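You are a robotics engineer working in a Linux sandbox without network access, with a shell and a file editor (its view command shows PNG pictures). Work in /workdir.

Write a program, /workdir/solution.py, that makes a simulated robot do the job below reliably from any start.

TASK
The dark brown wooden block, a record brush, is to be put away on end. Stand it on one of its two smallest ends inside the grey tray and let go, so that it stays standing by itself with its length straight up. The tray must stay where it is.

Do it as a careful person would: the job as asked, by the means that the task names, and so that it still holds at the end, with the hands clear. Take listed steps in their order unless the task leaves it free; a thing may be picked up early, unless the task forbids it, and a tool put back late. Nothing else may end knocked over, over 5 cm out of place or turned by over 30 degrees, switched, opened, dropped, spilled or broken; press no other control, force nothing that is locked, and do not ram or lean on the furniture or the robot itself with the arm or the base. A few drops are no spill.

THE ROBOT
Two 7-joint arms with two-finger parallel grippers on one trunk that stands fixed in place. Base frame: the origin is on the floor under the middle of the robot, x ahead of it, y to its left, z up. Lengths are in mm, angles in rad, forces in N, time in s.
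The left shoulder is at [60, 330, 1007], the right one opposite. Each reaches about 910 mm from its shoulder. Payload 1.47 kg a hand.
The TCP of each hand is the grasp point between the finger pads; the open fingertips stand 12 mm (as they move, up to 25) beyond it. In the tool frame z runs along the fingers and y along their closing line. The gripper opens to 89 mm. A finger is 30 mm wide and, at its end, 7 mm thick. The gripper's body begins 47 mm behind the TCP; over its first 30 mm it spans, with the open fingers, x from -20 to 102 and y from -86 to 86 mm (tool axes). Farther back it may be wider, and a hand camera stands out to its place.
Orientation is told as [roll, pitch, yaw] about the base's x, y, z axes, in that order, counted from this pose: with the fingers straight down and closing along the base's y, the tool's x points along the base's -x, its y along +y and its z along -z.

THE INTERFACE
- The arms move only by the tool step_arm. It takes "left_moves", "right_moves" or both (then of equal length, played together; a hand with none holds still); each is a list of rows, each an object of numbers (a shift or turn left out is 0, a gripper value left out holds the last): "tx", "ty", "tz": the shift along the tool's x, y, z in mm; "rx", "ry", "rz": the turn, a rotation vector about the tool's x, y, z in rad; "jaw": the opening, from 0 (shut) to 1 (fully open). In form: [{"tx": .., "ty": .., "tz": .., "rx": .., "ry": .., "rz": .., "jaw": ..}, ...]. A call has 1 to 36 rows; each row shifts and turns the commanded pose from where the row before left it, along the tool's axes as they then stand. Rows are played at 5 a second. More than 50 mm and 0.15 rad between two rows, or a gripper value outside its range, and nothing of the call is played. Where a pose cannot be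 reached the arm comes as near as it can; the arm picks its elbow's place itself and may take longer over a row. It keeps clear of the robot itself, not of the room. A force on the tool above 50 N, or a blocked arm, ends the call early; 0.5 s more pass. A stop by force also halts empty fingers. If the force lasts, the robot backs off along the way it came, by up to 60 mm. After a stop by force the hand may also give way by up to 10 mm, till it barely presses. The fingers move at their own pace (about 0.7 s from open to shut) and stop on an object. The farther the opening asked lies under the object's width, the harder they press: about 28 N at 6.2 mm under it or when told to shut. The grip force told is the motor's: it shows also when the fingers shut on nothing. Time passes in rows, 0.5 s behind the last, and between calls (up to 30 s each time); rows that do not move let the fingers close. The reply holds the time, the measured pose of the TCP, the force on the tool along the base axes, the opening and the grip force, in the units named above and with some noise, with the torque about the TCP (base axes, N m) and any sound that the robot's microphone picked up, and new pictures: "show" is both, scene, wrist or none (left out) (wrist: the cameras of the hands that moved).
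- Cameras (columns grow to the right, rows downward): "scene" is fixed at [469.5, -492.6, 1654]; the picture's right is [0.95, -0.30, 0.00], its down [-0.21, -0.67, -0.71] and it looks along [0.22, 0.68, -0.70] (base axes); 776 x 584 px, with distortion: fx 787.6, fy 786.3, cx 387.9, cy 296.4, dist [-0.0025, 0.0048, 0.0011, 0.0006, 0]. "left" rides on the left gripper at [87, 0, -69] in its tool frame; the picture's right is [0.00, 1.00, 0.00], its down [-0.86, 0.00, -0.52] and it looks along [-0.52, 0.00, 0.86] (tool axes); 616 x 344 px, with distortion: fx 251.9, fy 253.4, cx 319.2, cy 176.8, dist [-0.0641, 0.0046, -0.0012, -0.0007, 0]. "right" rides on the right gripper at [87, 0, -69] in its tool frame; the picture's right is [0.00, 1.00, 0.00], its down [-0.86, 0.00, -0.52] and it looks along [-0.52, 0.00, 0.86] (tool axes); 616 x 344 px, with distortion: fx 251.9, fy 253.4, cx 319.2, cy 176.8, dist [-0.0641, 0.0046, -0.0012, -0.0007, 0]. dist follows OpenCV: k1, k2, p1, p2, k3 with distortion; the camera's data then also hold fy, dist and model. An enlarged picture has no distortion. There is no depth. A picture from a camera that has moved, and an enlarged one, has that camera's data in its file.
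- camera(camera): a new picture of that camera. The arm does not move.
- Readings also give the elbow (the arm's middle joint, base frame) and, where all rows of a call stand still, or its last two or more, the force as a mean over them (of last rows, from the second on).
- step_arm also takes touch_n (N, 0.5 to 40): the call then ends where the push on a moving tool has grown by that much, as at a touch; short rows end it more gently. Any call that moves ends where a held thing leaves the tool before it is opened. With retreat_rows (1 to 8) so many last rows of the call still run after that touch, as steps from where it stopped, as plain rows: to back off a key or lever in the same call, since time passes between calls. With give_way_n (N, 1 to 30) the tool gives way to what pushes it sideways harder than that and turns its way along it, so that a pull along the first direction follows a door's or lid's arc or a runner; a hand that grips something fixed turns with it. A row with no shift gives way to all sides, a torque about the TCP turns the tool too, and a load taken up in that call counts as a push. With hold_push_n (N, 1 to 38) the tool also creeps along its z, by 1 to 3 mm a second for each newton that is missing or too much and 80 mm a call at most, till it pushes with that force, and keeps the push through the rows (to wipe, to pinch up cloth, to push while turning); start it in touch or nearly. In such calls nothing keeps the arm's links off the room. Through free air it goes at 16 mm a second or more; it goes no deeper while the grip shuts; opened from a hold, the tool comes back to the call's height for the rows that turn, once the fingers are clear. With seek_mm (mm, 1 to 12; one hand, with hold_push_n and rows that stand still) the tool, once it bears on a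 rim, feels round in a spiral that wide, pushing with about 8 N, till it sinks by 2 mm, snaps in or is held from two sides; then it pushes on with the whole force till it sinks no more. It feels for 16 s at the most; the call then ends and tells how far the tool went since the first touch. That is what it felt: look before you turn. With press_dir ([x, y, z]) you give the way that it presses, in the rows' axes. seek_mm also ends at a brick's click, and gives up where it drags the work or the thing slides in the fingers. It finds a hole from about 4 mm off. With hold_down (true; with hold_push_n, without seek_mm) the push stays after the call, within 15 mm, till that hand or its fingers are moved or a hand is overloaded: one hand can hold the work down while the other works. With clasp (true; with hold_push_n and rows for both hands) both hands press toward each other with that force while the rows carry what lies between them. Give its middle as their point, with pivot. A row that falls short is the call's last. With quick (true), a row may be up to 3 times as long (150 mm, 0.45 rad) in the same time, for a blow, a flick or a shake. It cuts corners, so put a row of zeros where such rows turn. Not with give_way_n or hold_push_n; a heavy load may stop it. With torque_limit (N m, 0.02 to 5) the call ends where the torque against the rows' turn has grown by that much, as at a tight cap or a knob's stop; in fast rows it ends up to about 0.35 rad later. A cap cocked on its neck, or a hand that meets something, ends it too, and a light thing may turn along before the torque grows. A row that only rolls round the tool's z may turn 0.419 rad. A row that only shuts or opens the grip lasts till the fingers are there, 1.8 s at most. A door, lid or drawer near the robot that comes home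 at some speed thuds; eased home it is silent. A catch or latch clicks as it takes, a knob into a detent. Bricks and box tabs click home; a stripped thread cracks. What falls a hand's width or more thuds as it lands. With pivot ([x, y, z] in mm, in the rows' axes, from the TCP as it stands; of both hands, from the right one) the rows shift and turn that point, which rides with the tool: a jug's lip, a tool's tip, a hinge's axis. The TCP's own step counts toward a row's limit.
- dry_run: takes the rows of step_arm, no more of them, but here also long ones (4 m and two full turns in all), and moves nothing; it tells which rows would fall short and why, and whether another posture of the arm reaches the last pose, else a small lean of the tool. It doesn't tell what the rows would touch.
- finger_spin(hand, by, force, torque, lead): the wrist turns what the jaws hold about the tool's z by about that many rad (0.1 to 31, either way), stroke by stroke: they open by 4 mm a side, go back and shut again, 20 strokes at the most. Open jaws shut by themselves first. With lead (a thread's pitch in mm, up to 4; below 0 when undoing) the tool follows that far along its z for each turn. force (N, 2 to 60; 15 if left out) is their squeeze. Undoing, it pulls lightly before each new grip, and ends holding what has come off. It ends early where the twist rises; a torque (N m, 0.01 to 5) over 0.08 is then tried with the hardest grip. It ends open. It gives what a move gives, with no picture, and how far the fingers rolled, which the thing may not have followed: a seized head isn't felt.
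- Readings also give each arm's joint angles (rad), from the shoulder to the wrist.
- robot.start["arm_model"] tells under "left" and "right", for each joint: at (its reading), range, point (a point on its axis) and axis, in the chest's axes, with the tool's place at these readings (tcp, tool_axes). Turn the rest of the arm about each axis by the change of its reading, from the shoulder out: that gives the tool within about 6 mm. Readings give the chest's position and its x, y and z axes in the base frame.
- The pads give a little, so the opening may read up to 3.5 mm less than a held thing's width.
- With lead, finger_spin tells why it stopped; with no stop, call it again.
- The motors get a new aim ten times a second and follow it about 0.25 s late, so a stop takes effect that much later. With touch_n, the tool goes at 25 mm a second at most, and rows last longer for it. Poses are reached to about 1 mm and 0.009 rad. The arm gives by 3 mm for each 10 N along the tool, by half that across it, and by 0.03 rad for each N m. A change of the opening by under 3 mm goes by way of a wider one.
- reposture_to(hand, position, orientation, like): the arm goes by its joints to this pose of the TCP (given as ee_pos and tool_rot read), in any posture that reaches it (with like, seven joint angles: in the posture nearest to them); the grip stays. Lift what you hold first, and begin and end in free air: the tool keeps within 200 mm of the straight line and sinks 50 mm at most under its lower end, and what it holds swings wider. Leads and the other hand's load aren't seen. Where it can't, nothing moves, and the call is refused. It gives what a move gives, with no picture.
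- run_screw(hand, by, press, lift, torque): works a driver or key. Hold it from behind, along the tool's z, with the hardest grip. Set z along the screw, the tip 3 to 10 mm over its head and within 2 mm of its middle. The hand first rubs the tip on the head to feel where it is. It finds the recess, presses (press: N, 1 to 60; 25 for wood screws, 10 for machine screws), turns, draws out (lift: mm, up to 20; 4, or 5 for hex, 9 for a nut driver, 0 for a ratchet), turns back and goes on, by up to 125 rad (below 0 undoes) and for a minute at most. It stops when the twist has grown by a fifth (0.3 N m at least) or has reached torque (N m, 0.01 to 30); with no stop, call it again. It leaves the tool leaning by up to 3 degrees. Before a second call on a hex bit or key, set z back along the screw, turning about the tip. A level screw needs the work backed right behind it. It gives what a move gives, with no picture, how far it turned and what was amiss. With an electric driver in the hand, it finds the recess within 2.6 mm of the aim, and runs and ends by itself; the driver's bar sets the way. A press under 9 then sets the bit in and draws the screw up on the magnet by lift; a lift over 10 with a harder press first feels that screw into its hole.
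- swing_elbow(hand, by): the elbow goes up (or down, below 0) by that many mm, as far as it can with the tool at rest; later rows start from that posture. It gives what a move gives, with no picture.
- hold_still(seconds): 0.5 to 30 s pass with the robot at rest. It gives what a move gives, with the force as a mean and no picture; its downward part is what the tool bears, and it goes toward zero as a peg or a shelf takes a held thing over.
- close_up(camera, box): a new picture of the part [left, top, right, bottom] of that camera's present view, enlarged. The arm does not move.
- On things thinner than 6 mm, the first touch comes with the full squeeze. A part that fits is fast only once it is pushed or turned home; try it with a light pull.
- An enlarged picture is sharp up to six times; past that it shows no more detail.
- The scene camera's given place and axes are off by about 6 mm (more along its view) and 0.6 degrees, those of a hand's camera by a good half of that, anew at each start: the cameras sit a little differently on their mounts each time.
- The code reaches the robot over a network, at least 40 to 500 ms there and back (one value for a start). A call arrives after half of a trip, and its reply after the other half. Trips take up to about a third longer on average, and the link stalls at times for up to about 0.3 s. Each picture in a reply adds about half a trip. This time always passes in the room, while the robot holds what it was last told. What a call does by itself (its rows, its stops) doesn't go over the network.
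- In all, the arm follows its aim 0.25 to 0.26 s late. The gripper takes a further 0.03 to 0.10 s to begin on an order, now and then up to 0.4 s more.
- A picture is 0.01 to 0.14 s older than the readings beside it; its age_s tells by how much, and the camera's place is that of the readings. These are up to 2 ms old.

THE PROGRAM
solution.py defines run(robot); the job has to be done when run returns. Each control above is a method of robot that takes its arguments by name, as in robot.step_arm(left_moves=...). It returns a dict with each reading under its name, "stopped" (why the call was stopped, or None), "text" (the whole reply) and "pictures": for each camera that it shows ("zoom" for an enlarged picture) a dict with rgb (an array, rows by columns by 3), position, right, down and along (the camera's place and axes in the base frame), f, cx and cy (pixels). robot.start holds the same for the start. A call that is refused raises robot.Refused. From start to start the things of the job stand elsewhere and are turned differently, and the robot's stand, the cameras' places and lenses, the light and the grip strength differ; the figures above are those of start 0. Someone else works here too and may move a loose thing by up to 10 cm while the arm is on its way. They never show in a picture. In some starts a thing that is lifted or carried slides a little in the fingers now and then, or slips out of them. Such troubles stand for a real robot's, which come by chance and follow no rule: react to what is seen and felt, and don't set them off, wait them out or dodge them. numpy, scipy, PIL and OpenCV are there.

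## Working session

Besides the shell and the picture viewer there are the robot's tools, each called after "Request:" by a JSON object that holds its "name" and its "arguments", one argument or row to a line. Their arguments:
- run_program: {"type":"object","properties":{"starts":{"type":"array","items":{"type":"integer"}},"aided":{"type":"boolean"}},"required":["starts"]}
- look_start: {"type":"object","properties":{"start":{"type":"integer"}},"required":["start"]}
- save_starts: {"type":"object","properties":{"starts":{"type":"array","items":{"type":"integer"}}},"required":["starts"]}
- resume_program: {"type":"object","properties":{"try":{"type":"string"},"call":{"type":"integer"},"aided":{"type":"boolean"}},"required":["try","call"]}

Start 0 reads:
clock: 0.0
left_ee_pos: [335.9, 201.5, 1172.9]
left_tool_rot: [0.0, 0.0, 0.0]
left_force: [0.3, 0.1, -0.5]
left_moment: [0.02, -0.03, -0.01]
left_grip_width: 88.7
left_finger_force: 0.0
left_joint angles: [1.225, -0.614, -0.471, 1.908, -0.272, 1.787, -2.372]
left_elbow: [35.8, 462.0, 1276.0]
right_ee_pos: [383.1, -81.0, 1111.2]
right_tool_rot: [0.0, 0.0, 0.0]
right_force: [0.2, -0.6, 0.0]
right_moment: [0.02, 0.02, 0.01]
right_grip_width: 89.0
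right_finger_force: 0.0
right_joint angles: [0.761, -0.229, -0.089, 1.868, -0.021, 1.503, -2.466]
right_elbow: [52.7, -343.0, 1304.2]
chest position: [-0.2, 0.1, 1006.9]
chest axes: [[1.0, -0.0002, 0.0], [0.0002, 1.0, 0.0], [0.0, 0.0, 1.0]]
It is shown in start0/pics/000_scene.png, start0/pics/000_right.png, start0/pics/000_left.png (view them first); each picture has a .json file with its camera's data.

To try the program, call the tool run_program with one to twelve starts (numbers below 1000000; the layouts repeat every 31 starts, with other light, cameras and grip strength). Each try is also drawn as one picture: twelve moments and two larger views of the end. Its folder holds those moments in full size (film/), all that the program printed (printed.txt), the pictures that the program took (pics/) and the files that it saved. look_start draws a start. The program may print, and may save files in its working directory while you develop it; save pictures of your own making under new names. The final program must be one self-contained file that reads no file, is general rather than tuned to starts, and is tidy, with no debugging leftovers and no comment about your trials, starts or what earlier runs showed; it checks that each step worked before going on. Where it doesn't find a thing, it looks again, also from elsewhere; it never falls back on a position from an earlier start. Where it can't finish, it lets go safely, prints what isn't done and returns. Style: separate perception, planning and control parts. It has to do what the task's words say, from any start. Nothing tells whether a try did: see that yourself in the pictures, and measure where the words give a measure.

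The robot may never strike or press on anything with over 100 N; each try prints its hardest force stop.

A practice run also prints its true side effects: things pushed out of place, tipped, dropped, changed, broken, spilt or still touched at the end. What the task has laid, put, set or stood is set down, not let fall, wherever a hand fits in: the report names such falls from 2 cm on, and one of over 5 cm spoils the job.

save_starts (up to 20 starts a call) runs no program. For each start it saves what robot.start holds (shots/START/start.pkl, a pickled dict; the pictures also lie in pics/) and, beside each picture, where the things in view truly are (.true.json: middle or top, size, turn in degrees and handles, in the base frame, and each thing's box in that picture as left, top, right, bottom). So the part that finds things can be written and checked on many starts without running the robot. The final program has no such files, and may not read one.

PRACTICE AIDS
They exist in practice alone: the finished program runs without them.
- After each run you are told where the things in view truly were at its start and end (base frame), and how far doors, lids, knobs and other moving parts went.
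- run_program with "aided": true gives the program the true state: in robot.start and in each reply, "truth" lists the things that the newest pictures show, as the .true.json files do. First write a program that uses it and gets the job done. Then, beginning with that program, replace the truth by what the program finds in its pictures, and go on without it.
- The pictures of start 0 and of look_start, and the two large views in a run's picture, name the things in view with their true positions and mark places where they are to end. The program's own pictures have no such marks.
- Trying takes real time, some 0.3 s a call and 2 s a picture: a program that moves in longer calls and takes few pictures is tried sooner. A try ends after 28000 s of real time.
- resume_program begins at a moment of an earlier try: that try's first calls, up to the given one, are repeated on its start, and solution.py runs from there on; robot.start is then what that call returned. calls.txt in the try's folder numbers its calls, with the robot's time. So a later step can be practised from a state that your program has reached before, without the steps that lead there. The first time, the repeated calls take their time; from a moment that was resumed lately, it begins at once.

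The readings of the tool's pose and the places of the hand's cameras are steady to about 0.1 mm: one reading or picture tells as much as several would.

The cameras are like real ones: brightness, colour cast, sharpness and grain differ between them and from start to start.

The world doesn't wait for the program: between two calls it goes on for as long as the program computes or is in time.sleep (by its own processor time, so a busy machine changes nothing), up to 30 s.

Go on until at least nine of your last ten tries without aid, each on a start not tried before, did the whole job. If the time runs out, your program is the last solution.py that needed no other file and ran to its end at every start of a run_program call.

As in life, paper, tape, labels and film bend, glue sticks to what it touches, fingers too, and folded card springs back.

```bash
cd /workdir; ls -laR . | head -50; cat start0/pics/*.json; nproc; python3 -c "import cv2, numpy, scipy; print(cv2.__version__, numpy.__version__, scipy.__version__)"
```

```text
.:
total 16
drwxr-xr-x  4 agent agent 4096 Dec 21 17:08 .
drwxr-xr-x 22 root  root  4096 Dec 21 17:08 ..
drwxr-xr-x  2 agent agent 4096 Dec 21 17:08 pics
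drwxr-xr-x  3 agent agent 4096 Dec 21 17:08 start0

./pics:
total 8
drwxr-xr-x 2 agent agent 4096 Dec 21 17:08 .
drwxr-xr-x 4 agent agent 4096 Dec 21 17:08 ..

./start0:
total 12
drwxr-xr-x 3 agent agent 4096 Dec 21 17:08 .
drwxr-xr-x 4 agent agent 4096 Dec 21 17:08 ..
drwxr-xr-x 2 agent agent 4096 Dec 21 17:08 pics

./start0/pics:
total 1048
drwxr-xr-x 2 agent agent   4096 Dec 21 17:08 .
drwxr-xr-x 3 agent agent   4096 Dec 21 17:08 ..
-rw-r--r-- 1 agent agent    272 Jan  1  1970 000_left.json
-rw-r--r-- 1 agent agent 256583 Jan  1  1970 000_left.png
-rw-r--r-- 1 agent agent    273 Jan  1  1970 000_right.json
-rw-r--r-- 1 agent agent 278683 Jan  1  1970 000_right.png
-rw-r--r-- 1 agent agent    274 Jan  1  1970 000_scene.json
-rw-r--r-- 1 agent agent 511041 Jan  1  1970 000_scene.png
{"position": [249.5, 202.3, 1242.1], "right": [-0.0007, 1.0, 0.0005], "down": [0.8559, 0.0003, 0.5171], "along": [0.5171, 0.0008, -0.8559], "f": 251.9, "cx": 319.2, "cy": 176.8, "fy": 253.4, "dist": [-0.0641, 0.0046, -0.0012, -0.0007, 0], "model": "radial", "age_s": 0.04}{"position": [297.2, -81.8, 1180.9], "right": [-0.0008, 1.0, 0.0003], "down": [0.8557, 0.0005, 0.5174], "along": [0.5174, 0.0007, -0.8557], "f": 251.9, "cx": 319.2, "cy": 176.8, "fy": 253.4, "dist": [-0.0641, 0.0046, -0.0012, -0.0007, 0], "model": "radial", "age_s": 0.025}{"position": [469.5, -492.6, 1654.0], "right": [0.9531, -0.3025, 0.0], "down": [-0.2117, -0.667, -0.7144], "along": [0.2161, 0.6809, -0.6998], "f": 787.6, "cx": 387.9, "cy": 296.4, "fy": 786.3, "dist": [-0.0025, 0.0048, 0.0011, 0.0006, 0], "model": "radial", "age_s": 0.101}2
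4.12.0 2.3.5 1.16.1
```

View /workdir/start0/pics/000_scene.png

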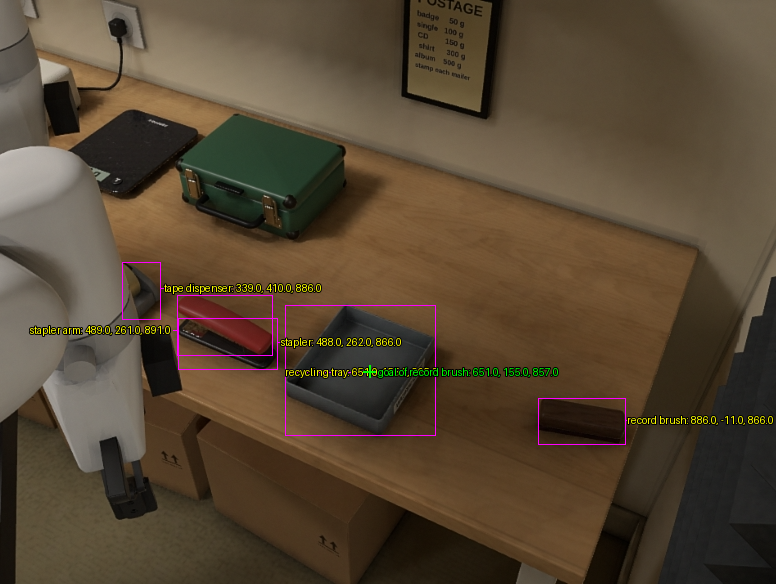

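View /workdir/start0/pics/000_right.png

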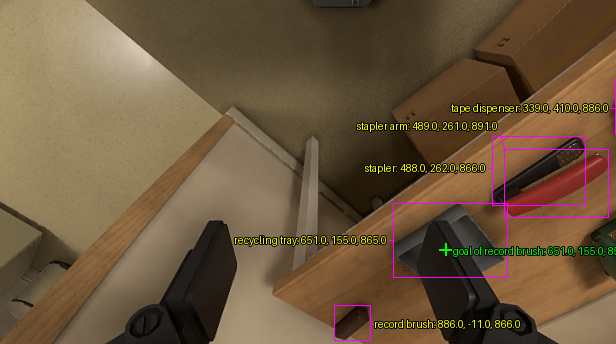

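View /workdir/start0/pics/000_left.png

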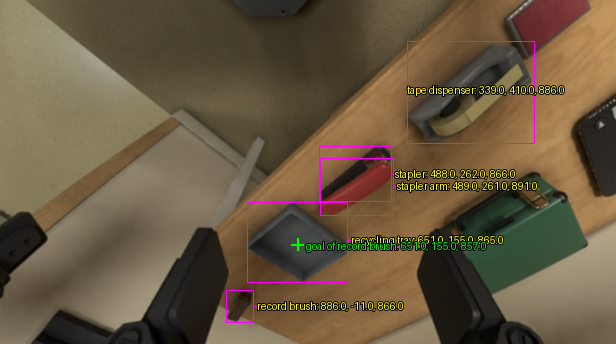

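Request:
{"name": "save_starts", "arguments": {
  "starts": [0,1,2,3,4,5,6,7,8,9,10,11,12,13,14,15,16,17,18,19]
}}

```text
shots/0: start.pkl, pics/000_scene.true.json, pics/000_right.true.json, pics/000_left.true.json
shots/1: start.pkl, pics/000_scene.true.json, pics/000_right.true.json, pics/000_left.true.json
shots/2: start.pkl, pics/000_scene.true.json, pics/000_right.true.json, pics/000_left.true.json
shots/3: start.pkl, pics/000_scene.true.json, pics/000_right.true.json, pics/000_left.true.json
shots/4: start.pkl, pics/000_scene.true.json, pics/000_right.true.json, pics/000_left.true.json
shots/5: start.pkl, pics/000_scene.true.json, pics/000_right.true.json, pics/000_left.true.json
shots/6: start.pkl, pics/000_scene.true.json, pics/000_right.true.json, pics/000_left.true.json
shots/7: start.pkl, pics/000_scene.true.json, pics/000_right.true.json, pics/000_left.true.json
shots/8: start.pkl, pics/000_scene.true.json, pics/000_right.true.json, pics/000_left.true.json
shots/9: start.pkl, pics/000_scene.true.json, pics/000_right.true.json, pics/000_left.true.json
shots/10: start.pkl, pics/000_scene.true.json, pics/000_right.true.json, pics/000_left.true.json
shots/11: start.pkl, pics/000_scene.true.json, pics/000_right.true.json, pics/000_left.true.json
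shots/12: start.pkl, pics/000_scene.true.json, pics/000_right.true.json, pics/000_left.true.json
shots/13: start.pkl, pics/000_scene.true.json, pics/000_right.true.json, pics/000_left.true.json
shots/14: start.pkl, pics/000_scene.true.json, pics/000_right.true.json, pics/000_left.true.json
shots/15: start.pkl, pics/000_scene.true.json, pics/000_right.true.json, pics/000_left.true.json
shots/16: start.pkl, pics/000_scene.true.json, pics/000_right.true.json, pics/000_left.true.json
shots/17: start.pkl, pics/000_scene.true.json, pics/000_right.true.json, pics/000_left.true.json
shots/18: start.pkl, pics/000_scene.true.json, pics/000_right.true.json, pics/000_left.true.json
shots/19: start.pkl, pics/000_scene.true.json, pics/000_right.true.json, pics/000_left.true.json
```

```bash
cd /workdir; ls shots/0 shots/0/pics; cat shots/0/pics/000_scene.true.json; echo; python3 -c "
import pickle
d=pickle.load(open('shots/0/start.pkl','rb'))
for k,v in d.items():
    if k=='pictures':
        for c,p in v.items(): print(c,{a:(b if a!='rgb' else b.shape) for a,b in p.items()})
    else: print(k,':',v)
"
```

```text
shots/0:
pics
start.pkl

shots/0/pics:
000_left.json
000_left.png
000_left.true.json
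000_right.json
000_right.png
000_right.true.json
000_scene.json
000_scene.png
000_scene.true.json
{"time_s": 0.0, "things": [{"name": "record brush", "centre": [886.0, -11.0, 866.0], "size": [104.0, 34.0, 32.0], "yaw": 150.0, "tilt": 0, "foot_top_z": [850.0, 882.0], "box": [538, 398, 625, 444]}, {"name": "recycling tray", "centre": [651.0, 155.0, 865.0], "size": [160.0, 140.0, 30.0], "yaw": 45.0, "tilt": 0, "foot_top_z": [850.0, 880.0], "box": [285, 305, 435, 435]}, {"name": "stapler arm", "centre": [489.0, 261.0, 891.0], "handles": [[460.0, 290.0, 906.0]], "moves": "turns", "axis": [-0.71, -0.71, 0.0], "pivot": [530.0, 220.0, 874.0], "now": -0.0, "shut_open": [0.0, 9.0], "box": [177, 295, 272, 355]}, {"name": "stapler", "centre": [488.0, 262.0, 866.0], "size": [150.0, 38.0, 32.0], "yaw": -45.0, "tilt": 0, "foot_top_z": [850.0, 882.0], "box": [178, 318, 277, 369]}, {"name": "tape dispenser", "centre": [339.0, 410.0, 886.0], "size": [150.0, 58.0, 72.0], "yaw": -45.0, "tilt": 0, "foot_top_z": [850.0, 922.0], "box": [122, 262, 160, 319]}]}
stopped : None
text : clock: 0.0
left_ee_pos: [335.9, 201.5, 1172.9]
left_tool_rot: [0.0, 0.0, 0.0]
left_force: [0.3, 0.1, -0.5]
left_moment: [0.02, -0.03, -0.01]
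left_grip_width: 88.7
left_finger_force: 0.0
left_joint angles: [1.225, -0.614, -0.471, 1.908, -0.272, 1.787, -2.372]
left_elbow: [35.8, 462.0, 1276.0]
right_ee_pos: [383.1, -81.0, 1111.2]
right_tool_rot: [0.0, 0.0, 0.0]
right_force: [0.2, -0.6, 0.0]
right_moment: [0.02, 0.02, 0.01]
right_grip_width: 89.0
right_finger_force: 0.0
right_joint angles: [0.761, -0.229, -0.089, 1.868, -0.021, 1.503, -2.466]
right_elbow: [52.7, -343.0, 1304.2]
chest position: [-0.2, 0.1, 1006.9]
chest axes: [[1.0, -0.0002, 0.0], [0.0002, 1.0, 0.0], [0.0, 0.0, 1.0]]
clock : 0.0
left_ee_pos : [335.9, 201.5, 1172.9]
left_tool_rot : [0.0, 0.0, 0.0]
left_force : [0.3, 0.1, -0.5]
left_moment : [0.02, -0.03, -0.01]
left_grip_width : 88.7
left_finger_force : 0.0
left_joint angles : [1.225, -0.614, -0.471, 1.908, -0.272, 1.787, -2.372]
left_elbow : [35.8, 462.0, 1276.0]
right_ee_pos : [383.1, -81.0, 1111.2]
right_tool_rot : [0.0, 0.0, 0.0]
right_force : [0.2, -0.6, 0.0]
right_moment : [0.02, 0.02, 0.01]
right_grip_width : 89.0
right_finger_force : 0.0
right_joint angles : [0.761, -0.229, -0.089, 1.868, -0.021, 1.503, -2.466]
right_elbow : [52.7, -343.0, 1304.2]
chest position : [-0.2, 0.1, 1006.9]
chest axes : [[1.0, -0.0002, 0.0], [0.0002, 1.0, 0.0], [0.0, 0.0, 1.0]]
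scene {'position': array([ 469.5, -492.6, 1654. ]), 'right': array([ 0.9531, -0.3025,  0.    ]), 'down': array([-0.2117, -0.667 , -0.7144]), 'along': array([ 0.2161,  0.6809, -0.6998]), 'f': 787.6, 'cx': 387.9, 'cy': 296.4, 'fy': 786.3, 'dist': array([-0.0025,  0.0048,  0.0011,  0.0006,  0.    ]), 'model': 'radial', 'age_s': 0.101, 'rgb': (584, 776, 3)}
right {'position': array([ 297.2,  -81.8, 1180.9]), 'right': array([-8.e-04,  1.e+00,  3.e-04]), 'down': array([8.557e-01, 5.000e-04, 5.174e-01]), 'along': array([ 5.174e-01,  7.000e-04, -8.557e-01]), 'f': 251.9, 'cx': 319.2, 'cy': 176.8, 'fy': 253.4, 'dist': array([-0.0641,  0.0046, -0.0012, -0.0007,  0.    ]), 'model': 'radial', 'age_s': 0.025, 'rgb': (344, 616, 3)}
left {'position': array([ 249.5,  202.3, 1242.1]), 'right': array([-7.e-04,  1.e+00,  5.e-04]), 'down': array([8.559e-01, 3.000e-04, 5.171e-01]), 'along': array([ 5.171e-01,  8.000e-04, -8.559e-01]), 'f': 251.9, 'cx': 319.2, 'cy': 176.8, 'fy': 253.4, 'dist': array([-0.0641,  0.0046, -0.0012, -0.0007,  0.    ]), 'model': 'radial', 'age_s': 0.04, 'rgb': (344, 616, 3)}
arm_model : {'left': {'at': [1.22505, -0.61488, -0.47194, 1.90764, -0.27192, 1.78739, -2.37173], 'range': [[-3.05433, 3.05433], [-2.02458, 2.05949], [-3.05433, 3.05433], [-0.05236, 3.15905], [-3.05433, 3.05433], [-1.65806, 3.10669], [-3.05433, 3.05433]], 'point': [[60.0, 330.0, 0.0], [60.0, 330.0, 0.0], [2.7, 489.0, 239.3], [38.1, 461.2, 266.3], [281.2, 254.4, 412.8], [281.2, 254.4, 412.8], [335.7, 201.5, 315.8]], 'axis': [[0.0, 0.0, -1.0], [0.9408, 0.3389, 0.0], [0.1955, -0.5428, -0.8168], [0.7121, 0.6513, -0.2623], [-0.701, 0.68, -0.2149], [0.6962, 0.7178, 0.0001], [-0.0001, -0.0001, 1.0]], 'slides': [False, False, False, False, False, False, False], 'tcp': [335.8, 201.5, 166.0], 'tool_axes': [[-1.0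, 0.0002, -0.0001], [0.0002, 1.0, 0.0001], [0.0001, 0.0001, -1.0]]}, 'right': {'at': [0.76131, -0.22934, -0.08988, 1.8675, -0.02059, 1.50238, -2.46615], 'range': [[-3.05433, 3.05433], [-2.02458, 2.05949], [-3.05433, 3.05433], [-0.05236, 3.15905], [-3.05433, 3.05433], [-1.65806, 3.10669], [-3.05433, 3.05433]], 'point': [[60.0, -330.0, 0.0], [60.0, -330.0, 0.0], [11.8, -375.9, 285.3], [51.9, -344.2, 297.2], [323.8, -128.6, 351.1], [323.8, -128.6, 351.1], [383.1, -81.1, 254.1]], 'axis': [[0.0, 0.0, 1.0], [-0.6898, 0.724, 0.0], [-0.1645, -0.1568, 0.9738], [-0.6238, 0.7813, 0.0204], [0.7788, 0.6236, -0.0683], [-0.625, 0.7806, -0.0001], [0.0001, 0.0, -1.0]], 'slides': [False, False, False, False, False, False, False], 'tcp': [383.1, -81.1, 104.3], 'tool_axes': [[-1.0, 0.0003, -0.0001], [0.0003, 1.0, 0.0], [0.0001, 0.0, -1.0]]}}
```

Request:
{"name": "save_starts", "arguments": {
  "starts": [20,21,22,23,24,25,26,27,28,29,30,31,32,33,34,35,36,37,38,39]
}}

```text
shots/20: start.pkl, pics/000_scene.true.json, pics/000_right.true.json, pics/000_left.true.json
shots/21: start.pkl, pics/000_scene.true.json, pics/000_right.true.json, pics/000_left.true.json
shots/22: start.pkl, pics/000_scene.true.json, pics/000_right.true.json, pics/000_left.true.json
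shots/23: start.pkl, pics/000_scene.true.json, pics/000_right.true.json, pics/000_left.true.json
shots/24: start.pkl, pics/000_scene.true.json, pics/000_right.true.json, pics/000_left.true.json
shots/25: start.pkl, pics/000_scene.true.json, pics/000_right.true.json, pics/000_left.true.json
shots/26: start.pkl, pics/000_scene.true.json, pics/000_right.true.json, pics/000_left.true.json
shots/27: start.pkl, pics/000_scene.true.json, pics/000_right.true.json, pics/000_left.true.json
shots/28: start.pkl, pics/000_scene.true.json, pics/000_right.true.json, pics/000_left.true.json
shots/29: start.pkl, pics/000_scene.true.json, pics/000_right.true.json, pics/000_left.true.json
shots/30: start.pkl, pics/000_scene.true.json, pics/000_right.true.json, pics/000_left.true.json
shots/31: start.pkl, pics/000_scene.true.json, pics/000_right.true.json, pics/000_left.true.json
shots/32: start.pkl, pics/000_scene.true.json, pics/000_right.true.json, pics/000_left.true.json
shots/33: start.pkl, pics/000_scene.true.json, pics/000_right.true.json, pics/000_left.true.json
shots/34: start.pkl, pics/000_scene.true.json, pics/000_right.true.json, pics/000_left.true.json
shots/35: start.pkl, pics/000_scene.true.json, pics/000_right.true.json, pics/000_left.true.json
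shots/36: start.pkl, pics/000_scene.true.json, pics/000_right.true.json, pics/000_left.true.json
shots/37: start.pkl, pics/000_scene.true.json, pics/000_right.true.json, pics/000_left.true.json
shots/38: start.pkl, pics/000_scene.true.json, pics/000_right.true.json, pics/000_left.true.json
shots/39: start.pkl, pics/000_scene.true.json, pics/000_right.true.json, pics/000_left.true.json
```

```bash
cd /workdir; cat > tab.py <<'E'
import json,pickle,sys,glob,os
import numpy as np
for s in sorted(int(x) for x in os.listdir('shots')):
    d=pickle.load(open(f'shots/{s}/start.pkl','rb'))
    th={}
    vis={}
    for c in ['left','right','scene']:
        for t in json.load(open(f'shots/{s}/pics/000_{c}.true.json'))['things']:
            th[t['name']]=t; vis.setdefault(t['name'],[]).append(c[0])
    b=th.get('record brush'); tr=[v for k,v in th.items() if 'tray' in k]
    print(s,'B',b and (b['centre'],b['size'],b['yaw'],b['tilt'],b['foot_top_z'],''.join(vis['record brush'])),'T',[(t['name'][:5],t['centre'],t['size'],t['yaw'],''.join(vis[t['name']])) for t in tr])
    print('      ',d['left_ee_pos'],d['right_ee_pos'],d['chest position'],d['scene']['position'],[k for k in th if 'tray' not in k and k!='record brush'])
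E
python3 tab.py
```

```text
0 B ([886.0, -11.0, 866.0], [104.0, 34.0, 32.0], 150.0, 0, [850.0, 882.0], 'lrs') T [('recyc', [651.0, 155.0, 865.0], [160.0, 140.0, 30.0], 45.0, 'lrs')]Traceback (most recent call last):
  File "/workdir/tab.py", line 12, in <module>
    print('      ',d['left_ee_pos'],d['right_ee_pos'],d['chest position'],d['scene']['position'],[k for k in th if 'tray' not in k and k!='record brush'])
                                                                          ~^^^^^^^^^
KeyError: 'scene'
```

```bash
cd /workdir; python3 -c "
import pickle
d=pickle.load(open('shots/0/start.pkl','rb'))
print(d.keys())"; sed -i "s/d\['scene'\]/d['pictures']['scene']/" tab.py; python3 tab.py
```

```text
dict_keys(['stopped', 'text', 'clock', 'left_ee_pos', 'left_tool_rot', 'left_force', 'left_moment', 'left_grip_width', 'left_finger_force', 'left_joint angles', 'left_elbow', 'right_ee_pos', 'right_tool_rot', 'right_force', 'right_moment', 'right_grip_width', 'right_finger_force', 'right_joint angles', 'right_elbow', 'chest position', 'chest axes', 'pictures', 'arm_model'])
0 B ([886.0, -11.0, 866.0], [104.0, 34.0, 32.0], 150.0, 0, [850.0, 882.0], 'lrs') T [('recyc', [651.0, 155.0, 865.0], [160.0, 140.0, 30.0], 45.0, 'lrs')]
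       [335.9, 201.5, 1172.9] [383.1, -81.0, 1111.2] [-0.2, 0.1, 1006.9] [ 469.5 -492.6 1654. ] ['stapler arm', 'stapler', 'tape dispenser']
1 B ([829.0, 42.0, 866.0], [104.0, 34.0, 32.0], 53.0, 0, [850.0, 882.0], 'lrs') T [('recyc', [757.0, 120.0, 865.0], [160.0, 140.0, 30.0], 45.0, 'lrs')]
       [356.5, 162.1, 1124.4] [375.2, -112.2, 1180.2] [-0.1, -0.0, 1007.1] [1108.4  101.4 1583.5] ['stapler arm', 'tape dispenser', 'stapler', 'ink pad']
2 B ([805.0, -131.0, 866.0], [104.0, 34.0, 32.0], -154.0, 0, [850.0, 882.0], 'lrs') T [('recyc', [721.0, 85.0, 865.0], [160.0, 140.0, 30.0], 45.0, 'lrs')]
       [372.8, 120.1, 1127.9] [367.5, -135.2, 1128.3] [0.0, -0.1, 1006.9] [ 195.4  481.2 1416.8] ['stapler arm', 'stapler', 'tape dispenser', 'ink pad']
3 B ([809.0, 212.0, 866.0], [104.0, 34.0, 32.0], 27.0, 0, [850.0, 882.0], 'lrs') T [('recyc', [651.0, 155.0, 865.0], [160.0, 140.0, 30.0], 45.0, 'lrs')]
       [348.3, 304.9, 1125.7] [384.1, -76.6, 1129.1] [0.0, -0.0, 1006.9] [  95.1  726.  1429.7] ['stapler arm', 'tape dispenser', 'stapler', 'ink pad', 'cash box right latch', 'cash box left latch', 'cash box lid', 'postal scale tare button']
4 B ([870.0, 18.0, 866.0], [104.0, 34.0, 32.0], -126.0, 0, [850.0, 882.0], 'lrs') T [('recyc', [651.0, 155.0, 865.0], [160.0, 140.0, 30.0], 45.0, 'lrs')]
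       [326.0, 217.3, 1132.0] [382.4, -84.0, 1095.3] [0.0, -0.0, 1007.0] [1045.4  123.3 1681.7] ['stapler arm', 'stapler', 'tape dispenser', 'ink pad', 'cash box right latch', 'cash box left latch']
5 B ([794.0, -73.0, 866.0], [104.0, 34.0, 32.0], 122.0, 0, [850.0, 882.0], 'lrs') T [('recyc', [721.0, 85.0, 865.0], [160.0, 140.0, 30.0], 45.0, 'lrs')]
       [350.7, 174.0, 1110.1] [345.5, -183.8, 1109.9] [-0.1, -0.2, 1006.8] [1166.3   80.  1495.7] ['tape dispenser', 'stapler arm', 'stapler', 'ink pad', 'rubber stamp', 'cash box right latch', 'cash box left latch']
6 B ([898.0, -84.0, 866.0], [104.0, 34.0, 32.0], 123.0, 0, [850.0, 882.0], 'lrs') T [('recyc', [686.0, 120.0, 865.0], [160.0, 140.0, 30.0], 45.0, 'lrs')]
       [349.6, 176.5, 1133.3] [361.1, -151.2, 1125.7] [0.0, -0.0, 1006.9] [ 338.2 -600.9 1572.3] ['stapler arm', 'tape dispenser', 'stapler', 'ink pad', 'cash box right latch']
7 B ([821.0, 1.0, 866.0], [104.0, 34.0, 32.0], -151.0, 0, [850.0, 882.0], 'lrs') T [('recyc', [721.0, 85.0, 865.0], [160.0, 140.0, 30.0], 45.0, 'lrs')]
       [362.0, 149.3, 1137.9] [365.6, -140.7, 1175.7] [0.0, -0.2, 1007.0] [ 162.1  571.3 1401. ] ['stapler arm', 'tape dispenser', 'stapler', 'ink pad']
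8 B ([792.0, -78.0, 866.0], [104.0, 34.0, 32.0], -82.0, 0, [850.0, 882.0], 'lrs') T [('recyc', [686.0, 120.0, 865.0], [160.0, 140.0, 30.0], 45.0, 'lrs')]
       [352.9, 169.7, 1155.6] [364.3, -143.6, 1198.1] [-0.0, 0.1, 1006.8] [  70.7  771.9 1666.6] ['stapler arm', 'stapler', 'tape dispenser', 'ink pad']
9 B ([790.0, 6.0, 866.0], [104.0, 34.0, 32.0], -3.0, 0, [850.0, 882.0], 'lrs') T [('recyc', [686.0, 120.0, 865.0], [160.0, 140.0, 30.0], 45.0, 'lrs')]
       [361.2, 151.6, 1138.8] [372.9, -119.2, 1163.1] [-0.0, -0.1, 1006.9] [1028.    66.9 1606.7] ['stapler arm', 'stapler', 'tape dispenser', 'ink pad']
10 B ([870.0, 27.0, 866.0], [104.0, 34.0, 32.0], 81.0, 0, [850.0, 882.0], 'lrs') T [('recyc', [721.0, 155.0, 865.0], [160.0, 140.0, 30.0], 45.0, 'lrs')]
       [382.1, 261.3, 1118.4] [383.8, -77.7, 1094.8] [-0.0, -0.2, 1006.9] [ 958.4  317.8 1680.3] ['stapler arm', 'tape dispenser', 'stapler', 'ink pad', 'cash box right latch', 'cash box left latch', 'rubber stamp']
11 B ([879.0, -1.0, 866.0], [104.0, 34.0, 32.0], 92.0, 0, [850.0, 882.0], 'lrs') T [('recyc', [686.0, 120.0, 865.0], [160.0, 140.0, 30.0], 45.0, 'lrs')]
       [345.8, 184.0, 1141.8] [381.1, -89.7, 1191.0] [-0.1, -0.1, 1007.0] [ 282.5  629.7 1456.4] ['stapler arm', 'tape dispenser', 'stapler', 'ink pad', 'cash box right latch']
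12 B ([846.0, -76.0, 866.0], [104.0, 34.0, 32.0], 104.0, 0, [850.0, 882.0], 'lrs') T [('recyc', [686.0, 120.0, 865.0], [160.0, 140.0, 30.0], 45.0, 'lrs')]
       [358.6, 157.1, 1191.0] [374.2, -115.7, 1126.3] [-0.1, -0.1, 1007.1] [ 558.4 -646.4 1476.3] ['stapler arm', 'stapler', 'tape dispenser']
13 B ([684.0, -296.0, 866.0], [104.0, 34.0, 32.0], -13.0, 0, [850.0, 882.0], 'lrs') T [('recyc', [670.0, 0.0, 865.0], [160.0, 140.0, 30.0], 0.0, 'lrs')]
       [506.2, 81.7, 1121.5] [287.9, -659.6, 1155.6] [0.0, -0.2, 1007.1] [ 680.4  430.7 1551.9] ['stapler arm', 'stapler', 'tape dispenser', 'cash box right latch']
14 B ([806.0, 1.0, 866.0], [104.0, 34.0, 32.0], -156.0, 0, [850.0, 882.0], 'lrs') T [('recyc', [651.0, 155.0, 865.0], [160.0, 140.0, 30.0], 45.0, 'lrs')]
       [481.5, 308.8, 1115.6] [376.2, -109.2, 1116.9] [0.1, 0.1, 1007.1] [1061.   157.6 1583.6] ['stapler arm', 'stapler', 'cash box right latch', 'tape dispenser', 'cash box left latch', 'cash box lid', 'cash box', 'ink pad', 'postal scale tare button']
15 B ([927.0, 103.0, 866.0], [104.0, 34.0, 32.0], -177.0, 0, [850.0, 882.0], 'lrs') T [('recyc', [651.0, 156.0, 865.0], [160.0, 140.0, 30.0], 45.0, 'lrs')]
       [345.6, 184.6, 1136.6] [378.0, -102.5, 1108.1] [0.0, 0.0, 1007.0] [ 468.3  633.  1618.6] ['stapler arm', 'stapler', 'tape dispenser', 'cash box right latch', 'ink pad']
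16 B ([849.0, 17.0, 866.0], [104.0, 34.0, 32.0], -170.0, 0, [850.0, 882.0], 'lrs') T [('recyc', [686.0, 120.0, 865.0], [160.0, 140.0, 30.0], 45.0, 'lrs')]
       [358.6, 157.6, 1156.2] [374.1, -115.7, 1133.1] [-0.1, 0.1, 1007.1] [ 966.   233.7 1668.6] ['stapler arm', 'stapler', 'tape dispenser', 'ink pad']
17 B ([817.0, -15.0, 866.0], [104.0, 34.0, 32.0], -85.0, 0, [850.0, 882.0], 'lrs') T [('recyc', [757.0, 120.0, 865.0], [160.0, 140.0, 30.0], 45.0, 'lrs')]
       [356.8, 161.3, 1100.9] [363.5, -145.8, 1092.1] [0.1, -0.1, 1007.1] [1030.9   72.1 1645.2] ['stapler arm', 'tape dispenser', 'stapler', 'ink pad', 'rubber stamp']
18 B ([847.0, 61.0, 866.0], [104.0, 34.0, 32.0], -105.0, 0, [850.0, 882.0], 'lrs') T [('recyc', [686.0, 120.0, 865.0], [160.0, 140.0, 30.0], 45.0, 'lrs')]
       [329.6, 210.9, 1178.5] [373.1, -119.3, 1120.1] [0.1, -0.1, 1006.9] [ 561.6 -484.3 1605.8] ['stapler arm', 'tape dispenser', 'stapler', 'ink pad']
19 B ([923.0, 112.0, 866.0], [104.0, 34.0, 32.0], 115.0, 0, [850.0, 882.0], 'lrs') T [('recyc', [721.0, 85.0, 865.0], [160.0, 140.0, 30.0], 45.0, 'lrs')]
       [342.8, 189.1, 1135.0] [377.7, -104.0, 1105.1] [-0.1, 0.1, 1007.0] [ 353.9 -458.6 1603.1] ['tape dispenser', 'stapler arm', 'stapler', 'ink pad', 'rubber stamp', 'cash box left latch', 'cash box right latch']
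20 B ([937.0, 129.0, 866.0], [104.0, 34.0, 32.0], -155.0, 0, [850.0, 882.0], 'lrs') T [('recyc', [721.0, 155.0, 865.0], [160.0, 140.0, 30.0], 45.0, 'lrs')]
       [346.4, 183.2, 1162.8] [371.9, -122.3, 1146.9] [0.0, 0.1, 1007.0] [ 405.6 -569.5 1512.1] ['stapler arm', 'tape dispenser', 'stapler']
21 B ([721.0, 5.0, 866.0], [104.0, 34.0, 32.0], 39.0, 0, [850.0, 882.0], 'lrs') T [('recyc', [686.0, 120.0, 865.0], [160.0, 140.0, 30.0], 45.0, 'lrs')]
       [340.5, 193.4, 1187.7] [379.8, -95.7, 1150.7] [0.3, -0.1, 1007.1] [ 434.5  580.  1544.3] ['stapler arm', 'tape dispenser', 'stapler', 'ink pad']
22 B ([861.0, 44.0, 866.0], [104.0, 34.0, 32.0], 155.0, 0, [850.0, 882.0], 'lrs') T [('recyc', [651.0, 155.0, 865.0], [160.0, 140.0, 30.0], 45.0, 'lrs')]
       [380.3, 263.7, 1093.0] [367.5, -134.8, 1119.0] [0.2, -0.2, 1007.0] [ 590.  -527.8 1612.9] ['stapler arm', 'stapler', 'tape dispenser', 'cash box right latch', 'cash box left latch', 'ink pad', 'cash box lid', 'rubber stamp', 'cash box']
23 B ([819.0, 143.0, 866.0], [104.0, 34.0, 32.0], -138.0, 0, [850.0, 882.0], 'lrs') T [('recyc', [686.0, 191.0, 865.0], [160.0, 140.0, 30.0], 45.0, 'lrs')]
       [333.6, 204.8, 1156.5] [490.7, -68.6, 1120.2] [-0.0, -0.1, 1006.9] [1010.4  329.9 1632. ] ['stapler arm', 'stapler', 'tape dispenser']
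24 B ([815.0, -76.0, 866.0], [104.0, 34.0, 32.0], -120.0, 0, [850.0, 882.0], 'lrs') T [('recyc', [686.0, 120.0, 865.0], [160.0, 140.0, 30.0], 45.0, 'lrs')]
       [358.5, 158.0, 1177.8] [372.6, -120.8, 1091.7] [0.2, 0.1, 1007.0] [1063.7   87.1 1604.4] ['stapler arm', 'stapler', 'tape dispenser']
25 B ([875.0, -72.0, 866.0], [104.0, 34.0, 32.0], -102.0, 0, [850.0, 882.0], 'lrs') T [('recyc', [686.0, 120.0, 865.0], [160.0, 140.0, 30.0], 45.0, 'lrs')]
       [370.0, 128.3, 1122.2] [354.8, -166.1, 1198.1] [0.0, -0.1, 1007.0] [ 233.7  682.6 1835.1] ['stapler arm', 'stapler', 'tape dispenser', 'ink pad']
26 B ([788.0, 36.0, 866.0], [104.0, 34.0, 32.0], -116.0, 0, [850.0, 882.0], 'lrs') T [('recyc', [686.0, 120.0, 865.0], [160.0, 140.0, 30.0], 45.0, 'lrs')]
       [337.9, 197.9, 1121.0] [381.3, -89.7, 1093.9] [-0.1, 0.3, 1006.9] [ 568.  -514.8 1515.7] ['stapler arm', 'tape dispenser', 'stapler', 'ink pad', 'cash box right latch', 'cash box left latch', 'rubber stamp']
27 B ([882.0, 140.0, 866.0], [104.0, 34.0, 32.0], -119.0, 0, [850.0, 882.0], 'lrs') T [('recyc', [545.0, 262.0, 865.0], [160.0, 140.0, 30.0], 45.0, 'lrs')]
       [363.9, 286.0, 1099.4] [385.8, -67.4, 1116.6] [0.1, 0.1, 1007.1] [ 435.6 -387.2 1643.9] ['stapler arm', 'stapler', 'tape dispenser', 'cash box right latch', 'cash box left latch']
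28 B ([793.0, -17.0, 866.0], [104.0, 34.0, 32.0], 6.0, 0, [850.0, 882.0], 'lrs') T [('recyc', [686.0, 120.0, 865.0], [160.0, 140.0, 30.0], 45.0, 'lrs')]
       [359.0, 156.0, 1152.4] [368.1, -132.9, 1168.7] [0.1, -0.2, 1007.0] [ 997.8   20.1 1636. ] ['stapler arm', 'stapler', 'tape dispenser', 'ink pad']
29 B ([885.0, 186.0, 866.0], [104.0, 34.0, 32.0], -16.0, 0, [850.0, 882.0], 'lrs') T [('recyc', [686.0, 120.0, 865.0], [160.0, 140.0, 30.0], 45.0, 'lrs')]
       [312.7, 235.6, 1168.1] [386.7, -62.3, 1135.8] [0.2, 0.0, 1006.9] [1079.2  205.4 1657.4] ['tape dispenser', 'stapler arm', 'stapler', 'ink pad', 'rubber stamp', 'cash box left latch']
30 B ([884.0, 63.0, 866.0], [104.0, 34.0, 32.0], -107.0, 0, [850.0, 882.0], 'lrs') T [('recyc', [721.0, 85.0, 865.0], [160.0, 140.0, 30.0], 45.0, 'lrs')]
       [360.0, 154.3, 1160.7] [369.7, -129.2, 1114.3] [-0.2, 0.2, 1007.0] [1090.3   72.1 1657.5] ['stapler arm', 'tape dispenser', 'stapler', 'ink pad']
31 B ([886.0, -11.0, 866.0], [104.0, 34.0, 32.0], 150.0, 0, [850.0, 882.0], 'lrs') T [('recyc', [651.0, 155.0, 865.0], [160.0, 140.0, 30.0], 45.0, 'lrs')]
       [330.2, 210.2, 1174.0] [371.4, -124.2, 1139.4] [0.0, -0.2, 1006.9] [ 207.7 -581.8 1481.3] ['stapler arm', 'stapler', 'tape dispenser', 'ink pad']
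32 B ([829.0, 42.0, 866.0], [104.0, 34.0, 32.0], 53.0, 0, [850.0, 882.0], 'lrs') T [('recyc', [757.0, 120.0, 865.0], [160.0, 140.0, 30.0], 45.0, 'lrs')]
       [335.4, 202.3, 1137.3] [362.6, -147.6, 1099.0] [-0.0, 0.0, 1007.0] [ 324.4 -577.4 1454.1] ['tape dispenser', 'stapler arm', 'stapler', 'ink pad', 'rubber stamp']
33 B ([805.0, -131.0, 866.0], [104.0, 34.0, 32.0], -154.0, 0, [850.0, 882.0], 'lrs') T [('recyc', [721.0, 85.0, 865.0], [160.0, 140.0, 30.0], 45.0, 'lrs')]
       [354.7, 166.0, 1152.7] [356.2, -162.5, 1094.9] [0.0, -0.1, 1007.0] [ 628.5 -678.1 1417.9] ['stapler arm', 'tape dispenser', 'stapler', 'ink pad']
34 B ([809.0, 212.0, 866.0], [104.0, 34.0, 32.0], 27.0, 0, [850.0, 882.0], 'lrs') T [('recyc', [651.0, 155.0, 865.0], [160.0, 140.0, 30.0], 45.0, 'lrs')]
       [378.6, 266.0, 1102.6] [380.6, -92.2, 1145.9] [-0.0, 0.0, 1006.8] [ 133.7  647.7 1514.1] ['stapler arm', 'stapler', 'tape dispenser', 'cash box right latch', 'cash box left latch', 'ink pad', 'cash box lid']
35 B ([870.0, 18.0, 866.0], [104.0, 34.0, 32.0], -126.0, 0, [850.0, 882.0], 'lrs') T [('recyc', [651.0, 155.0, 865.0], [160.0, 140.0, 30.0], 45.0, 'lrs')]
       [320.7, 224.5, 1164.1] [378.8, -98.7, 1190.9] [-0.0, -0.2, 1007.0] [ 355.6  701.7 1501.2] ['stapler arm', 'tape dispenser', 'stapler', 'ink pad', 'cash box right latch']
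36 B ([794.0, -73.0, 866.0], [104.0, 34.0, 32.0], 122.0, 0, [850.0, 882.0], 'lrs') T [('recyc', [721.0, 85.0, 865.0], [160.0, 140.0, 30.0], 45.0, 'lrs')]
       [364.8, 142.0, 1139.1] [367.8, -134.7, 1137.0] [0.1, 0.1, 1007.1] [ 619.  -440.7 1648.9] ['stapler arm', 'tape dispenser', 'stapler', 'ink pad']
37 B ([898.0, -83.0, 866.0], [104.0, 34.0, 32.0], 123.0, 0, [850.0, 882.0], 'lrs') T [('recyc', [686.0, 120.0, 865.0], [160.0, 140.0, 30.0], 45.0, 'lrs')]
       [351.6, 172.6, 1112.3] [375.3, -111.6, 1123.5] [0.0, -0.1, 1007.1] [ 307.3  565.5 1528.8] ['stapler arm', 'stapler', 'tape dispenser', 'ink pad', 'cash box right latch', 'cash box left latch']
38 B ([821.0, 1.0, 866.0], [104.0, 34.0, 32.0], -151.0, 0, [850.0, 882.0], 'lrs') T [('recyc', [721.0, 85.0, 865.0], [160.0, 140.0, 30.0], 45.0, 'lrs')]
       [339.1, 195.6, 1199.1] [368.7, -132.0, 1152.5] [0.1, -0.1, 1007.0] [ 150.4  553.7 1474.8] ['tape dispenser', 'stapler arm', 'stapler', 'ink pad']
39 B ([792.0, -78.0, 866.0], [104.0, 34.0, 32.0], -82.0, 0, [850.0, 882.0], 'lrs') T [('recyc', [686.0, 120.0, 865.0], [160.0, 140.0, 30.0], 45.0, 'lrs')]
       [356.5, 162.1, 1119.9] [357.5, -159.9, 1160.9] [-0.1, 0.0, 1007.1] [1003.5  197.9 1621.1] ['stapler arm', 'stapler', 'tape dispenser', 'ink pad', 'cash box right latch']
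```

```bash
cd /workdir; mkdir -p dev; cat > dev/mont.py <<'E'
import cv2,sys,numpy as np
def mont(files,out,cols,scale,labels=None):
    ims=[]
    for i,f in enumerate(files):
        im=cv2.imread(f) if isinstance(f,str) else f
        im=cv2.resize(im,None,fx=scale,fy=scale,interpolation=cv2.INTER_AREA if scale<1 else cv2.INTER_CUBIC)
        if labels is not None: cv2.putText(im,str(labels[i]),(5,20),0,0.7,(0,255,255),2)
        ims.append(im)
    h=max(i.shape[0] for i in ims); w=max(i.shape[1] for i in ims)
    rows=(len(ims)+cols-1)//cols
    M=np.zeros((rows*h,cols*w,3),np.uint8)
    for i,im in enumerate(ims):
        M[(i//cols)*h:(i//cols)*h+im.shape[0],(i%cols)*w:(i%cols)*w+im.shape[1]]=im
    cv2.imwrite(out,M)
if __name__=='__main__':
    for k in range(3):
        r=range(k*12,k*12+12)
        mont([f'shots/{s}/pics/000_scene.png' for s in r],f'dev/m{k}.png',4,0.62,list(r))
E
python3 dev/mont.py
```

```text
(no output)
```

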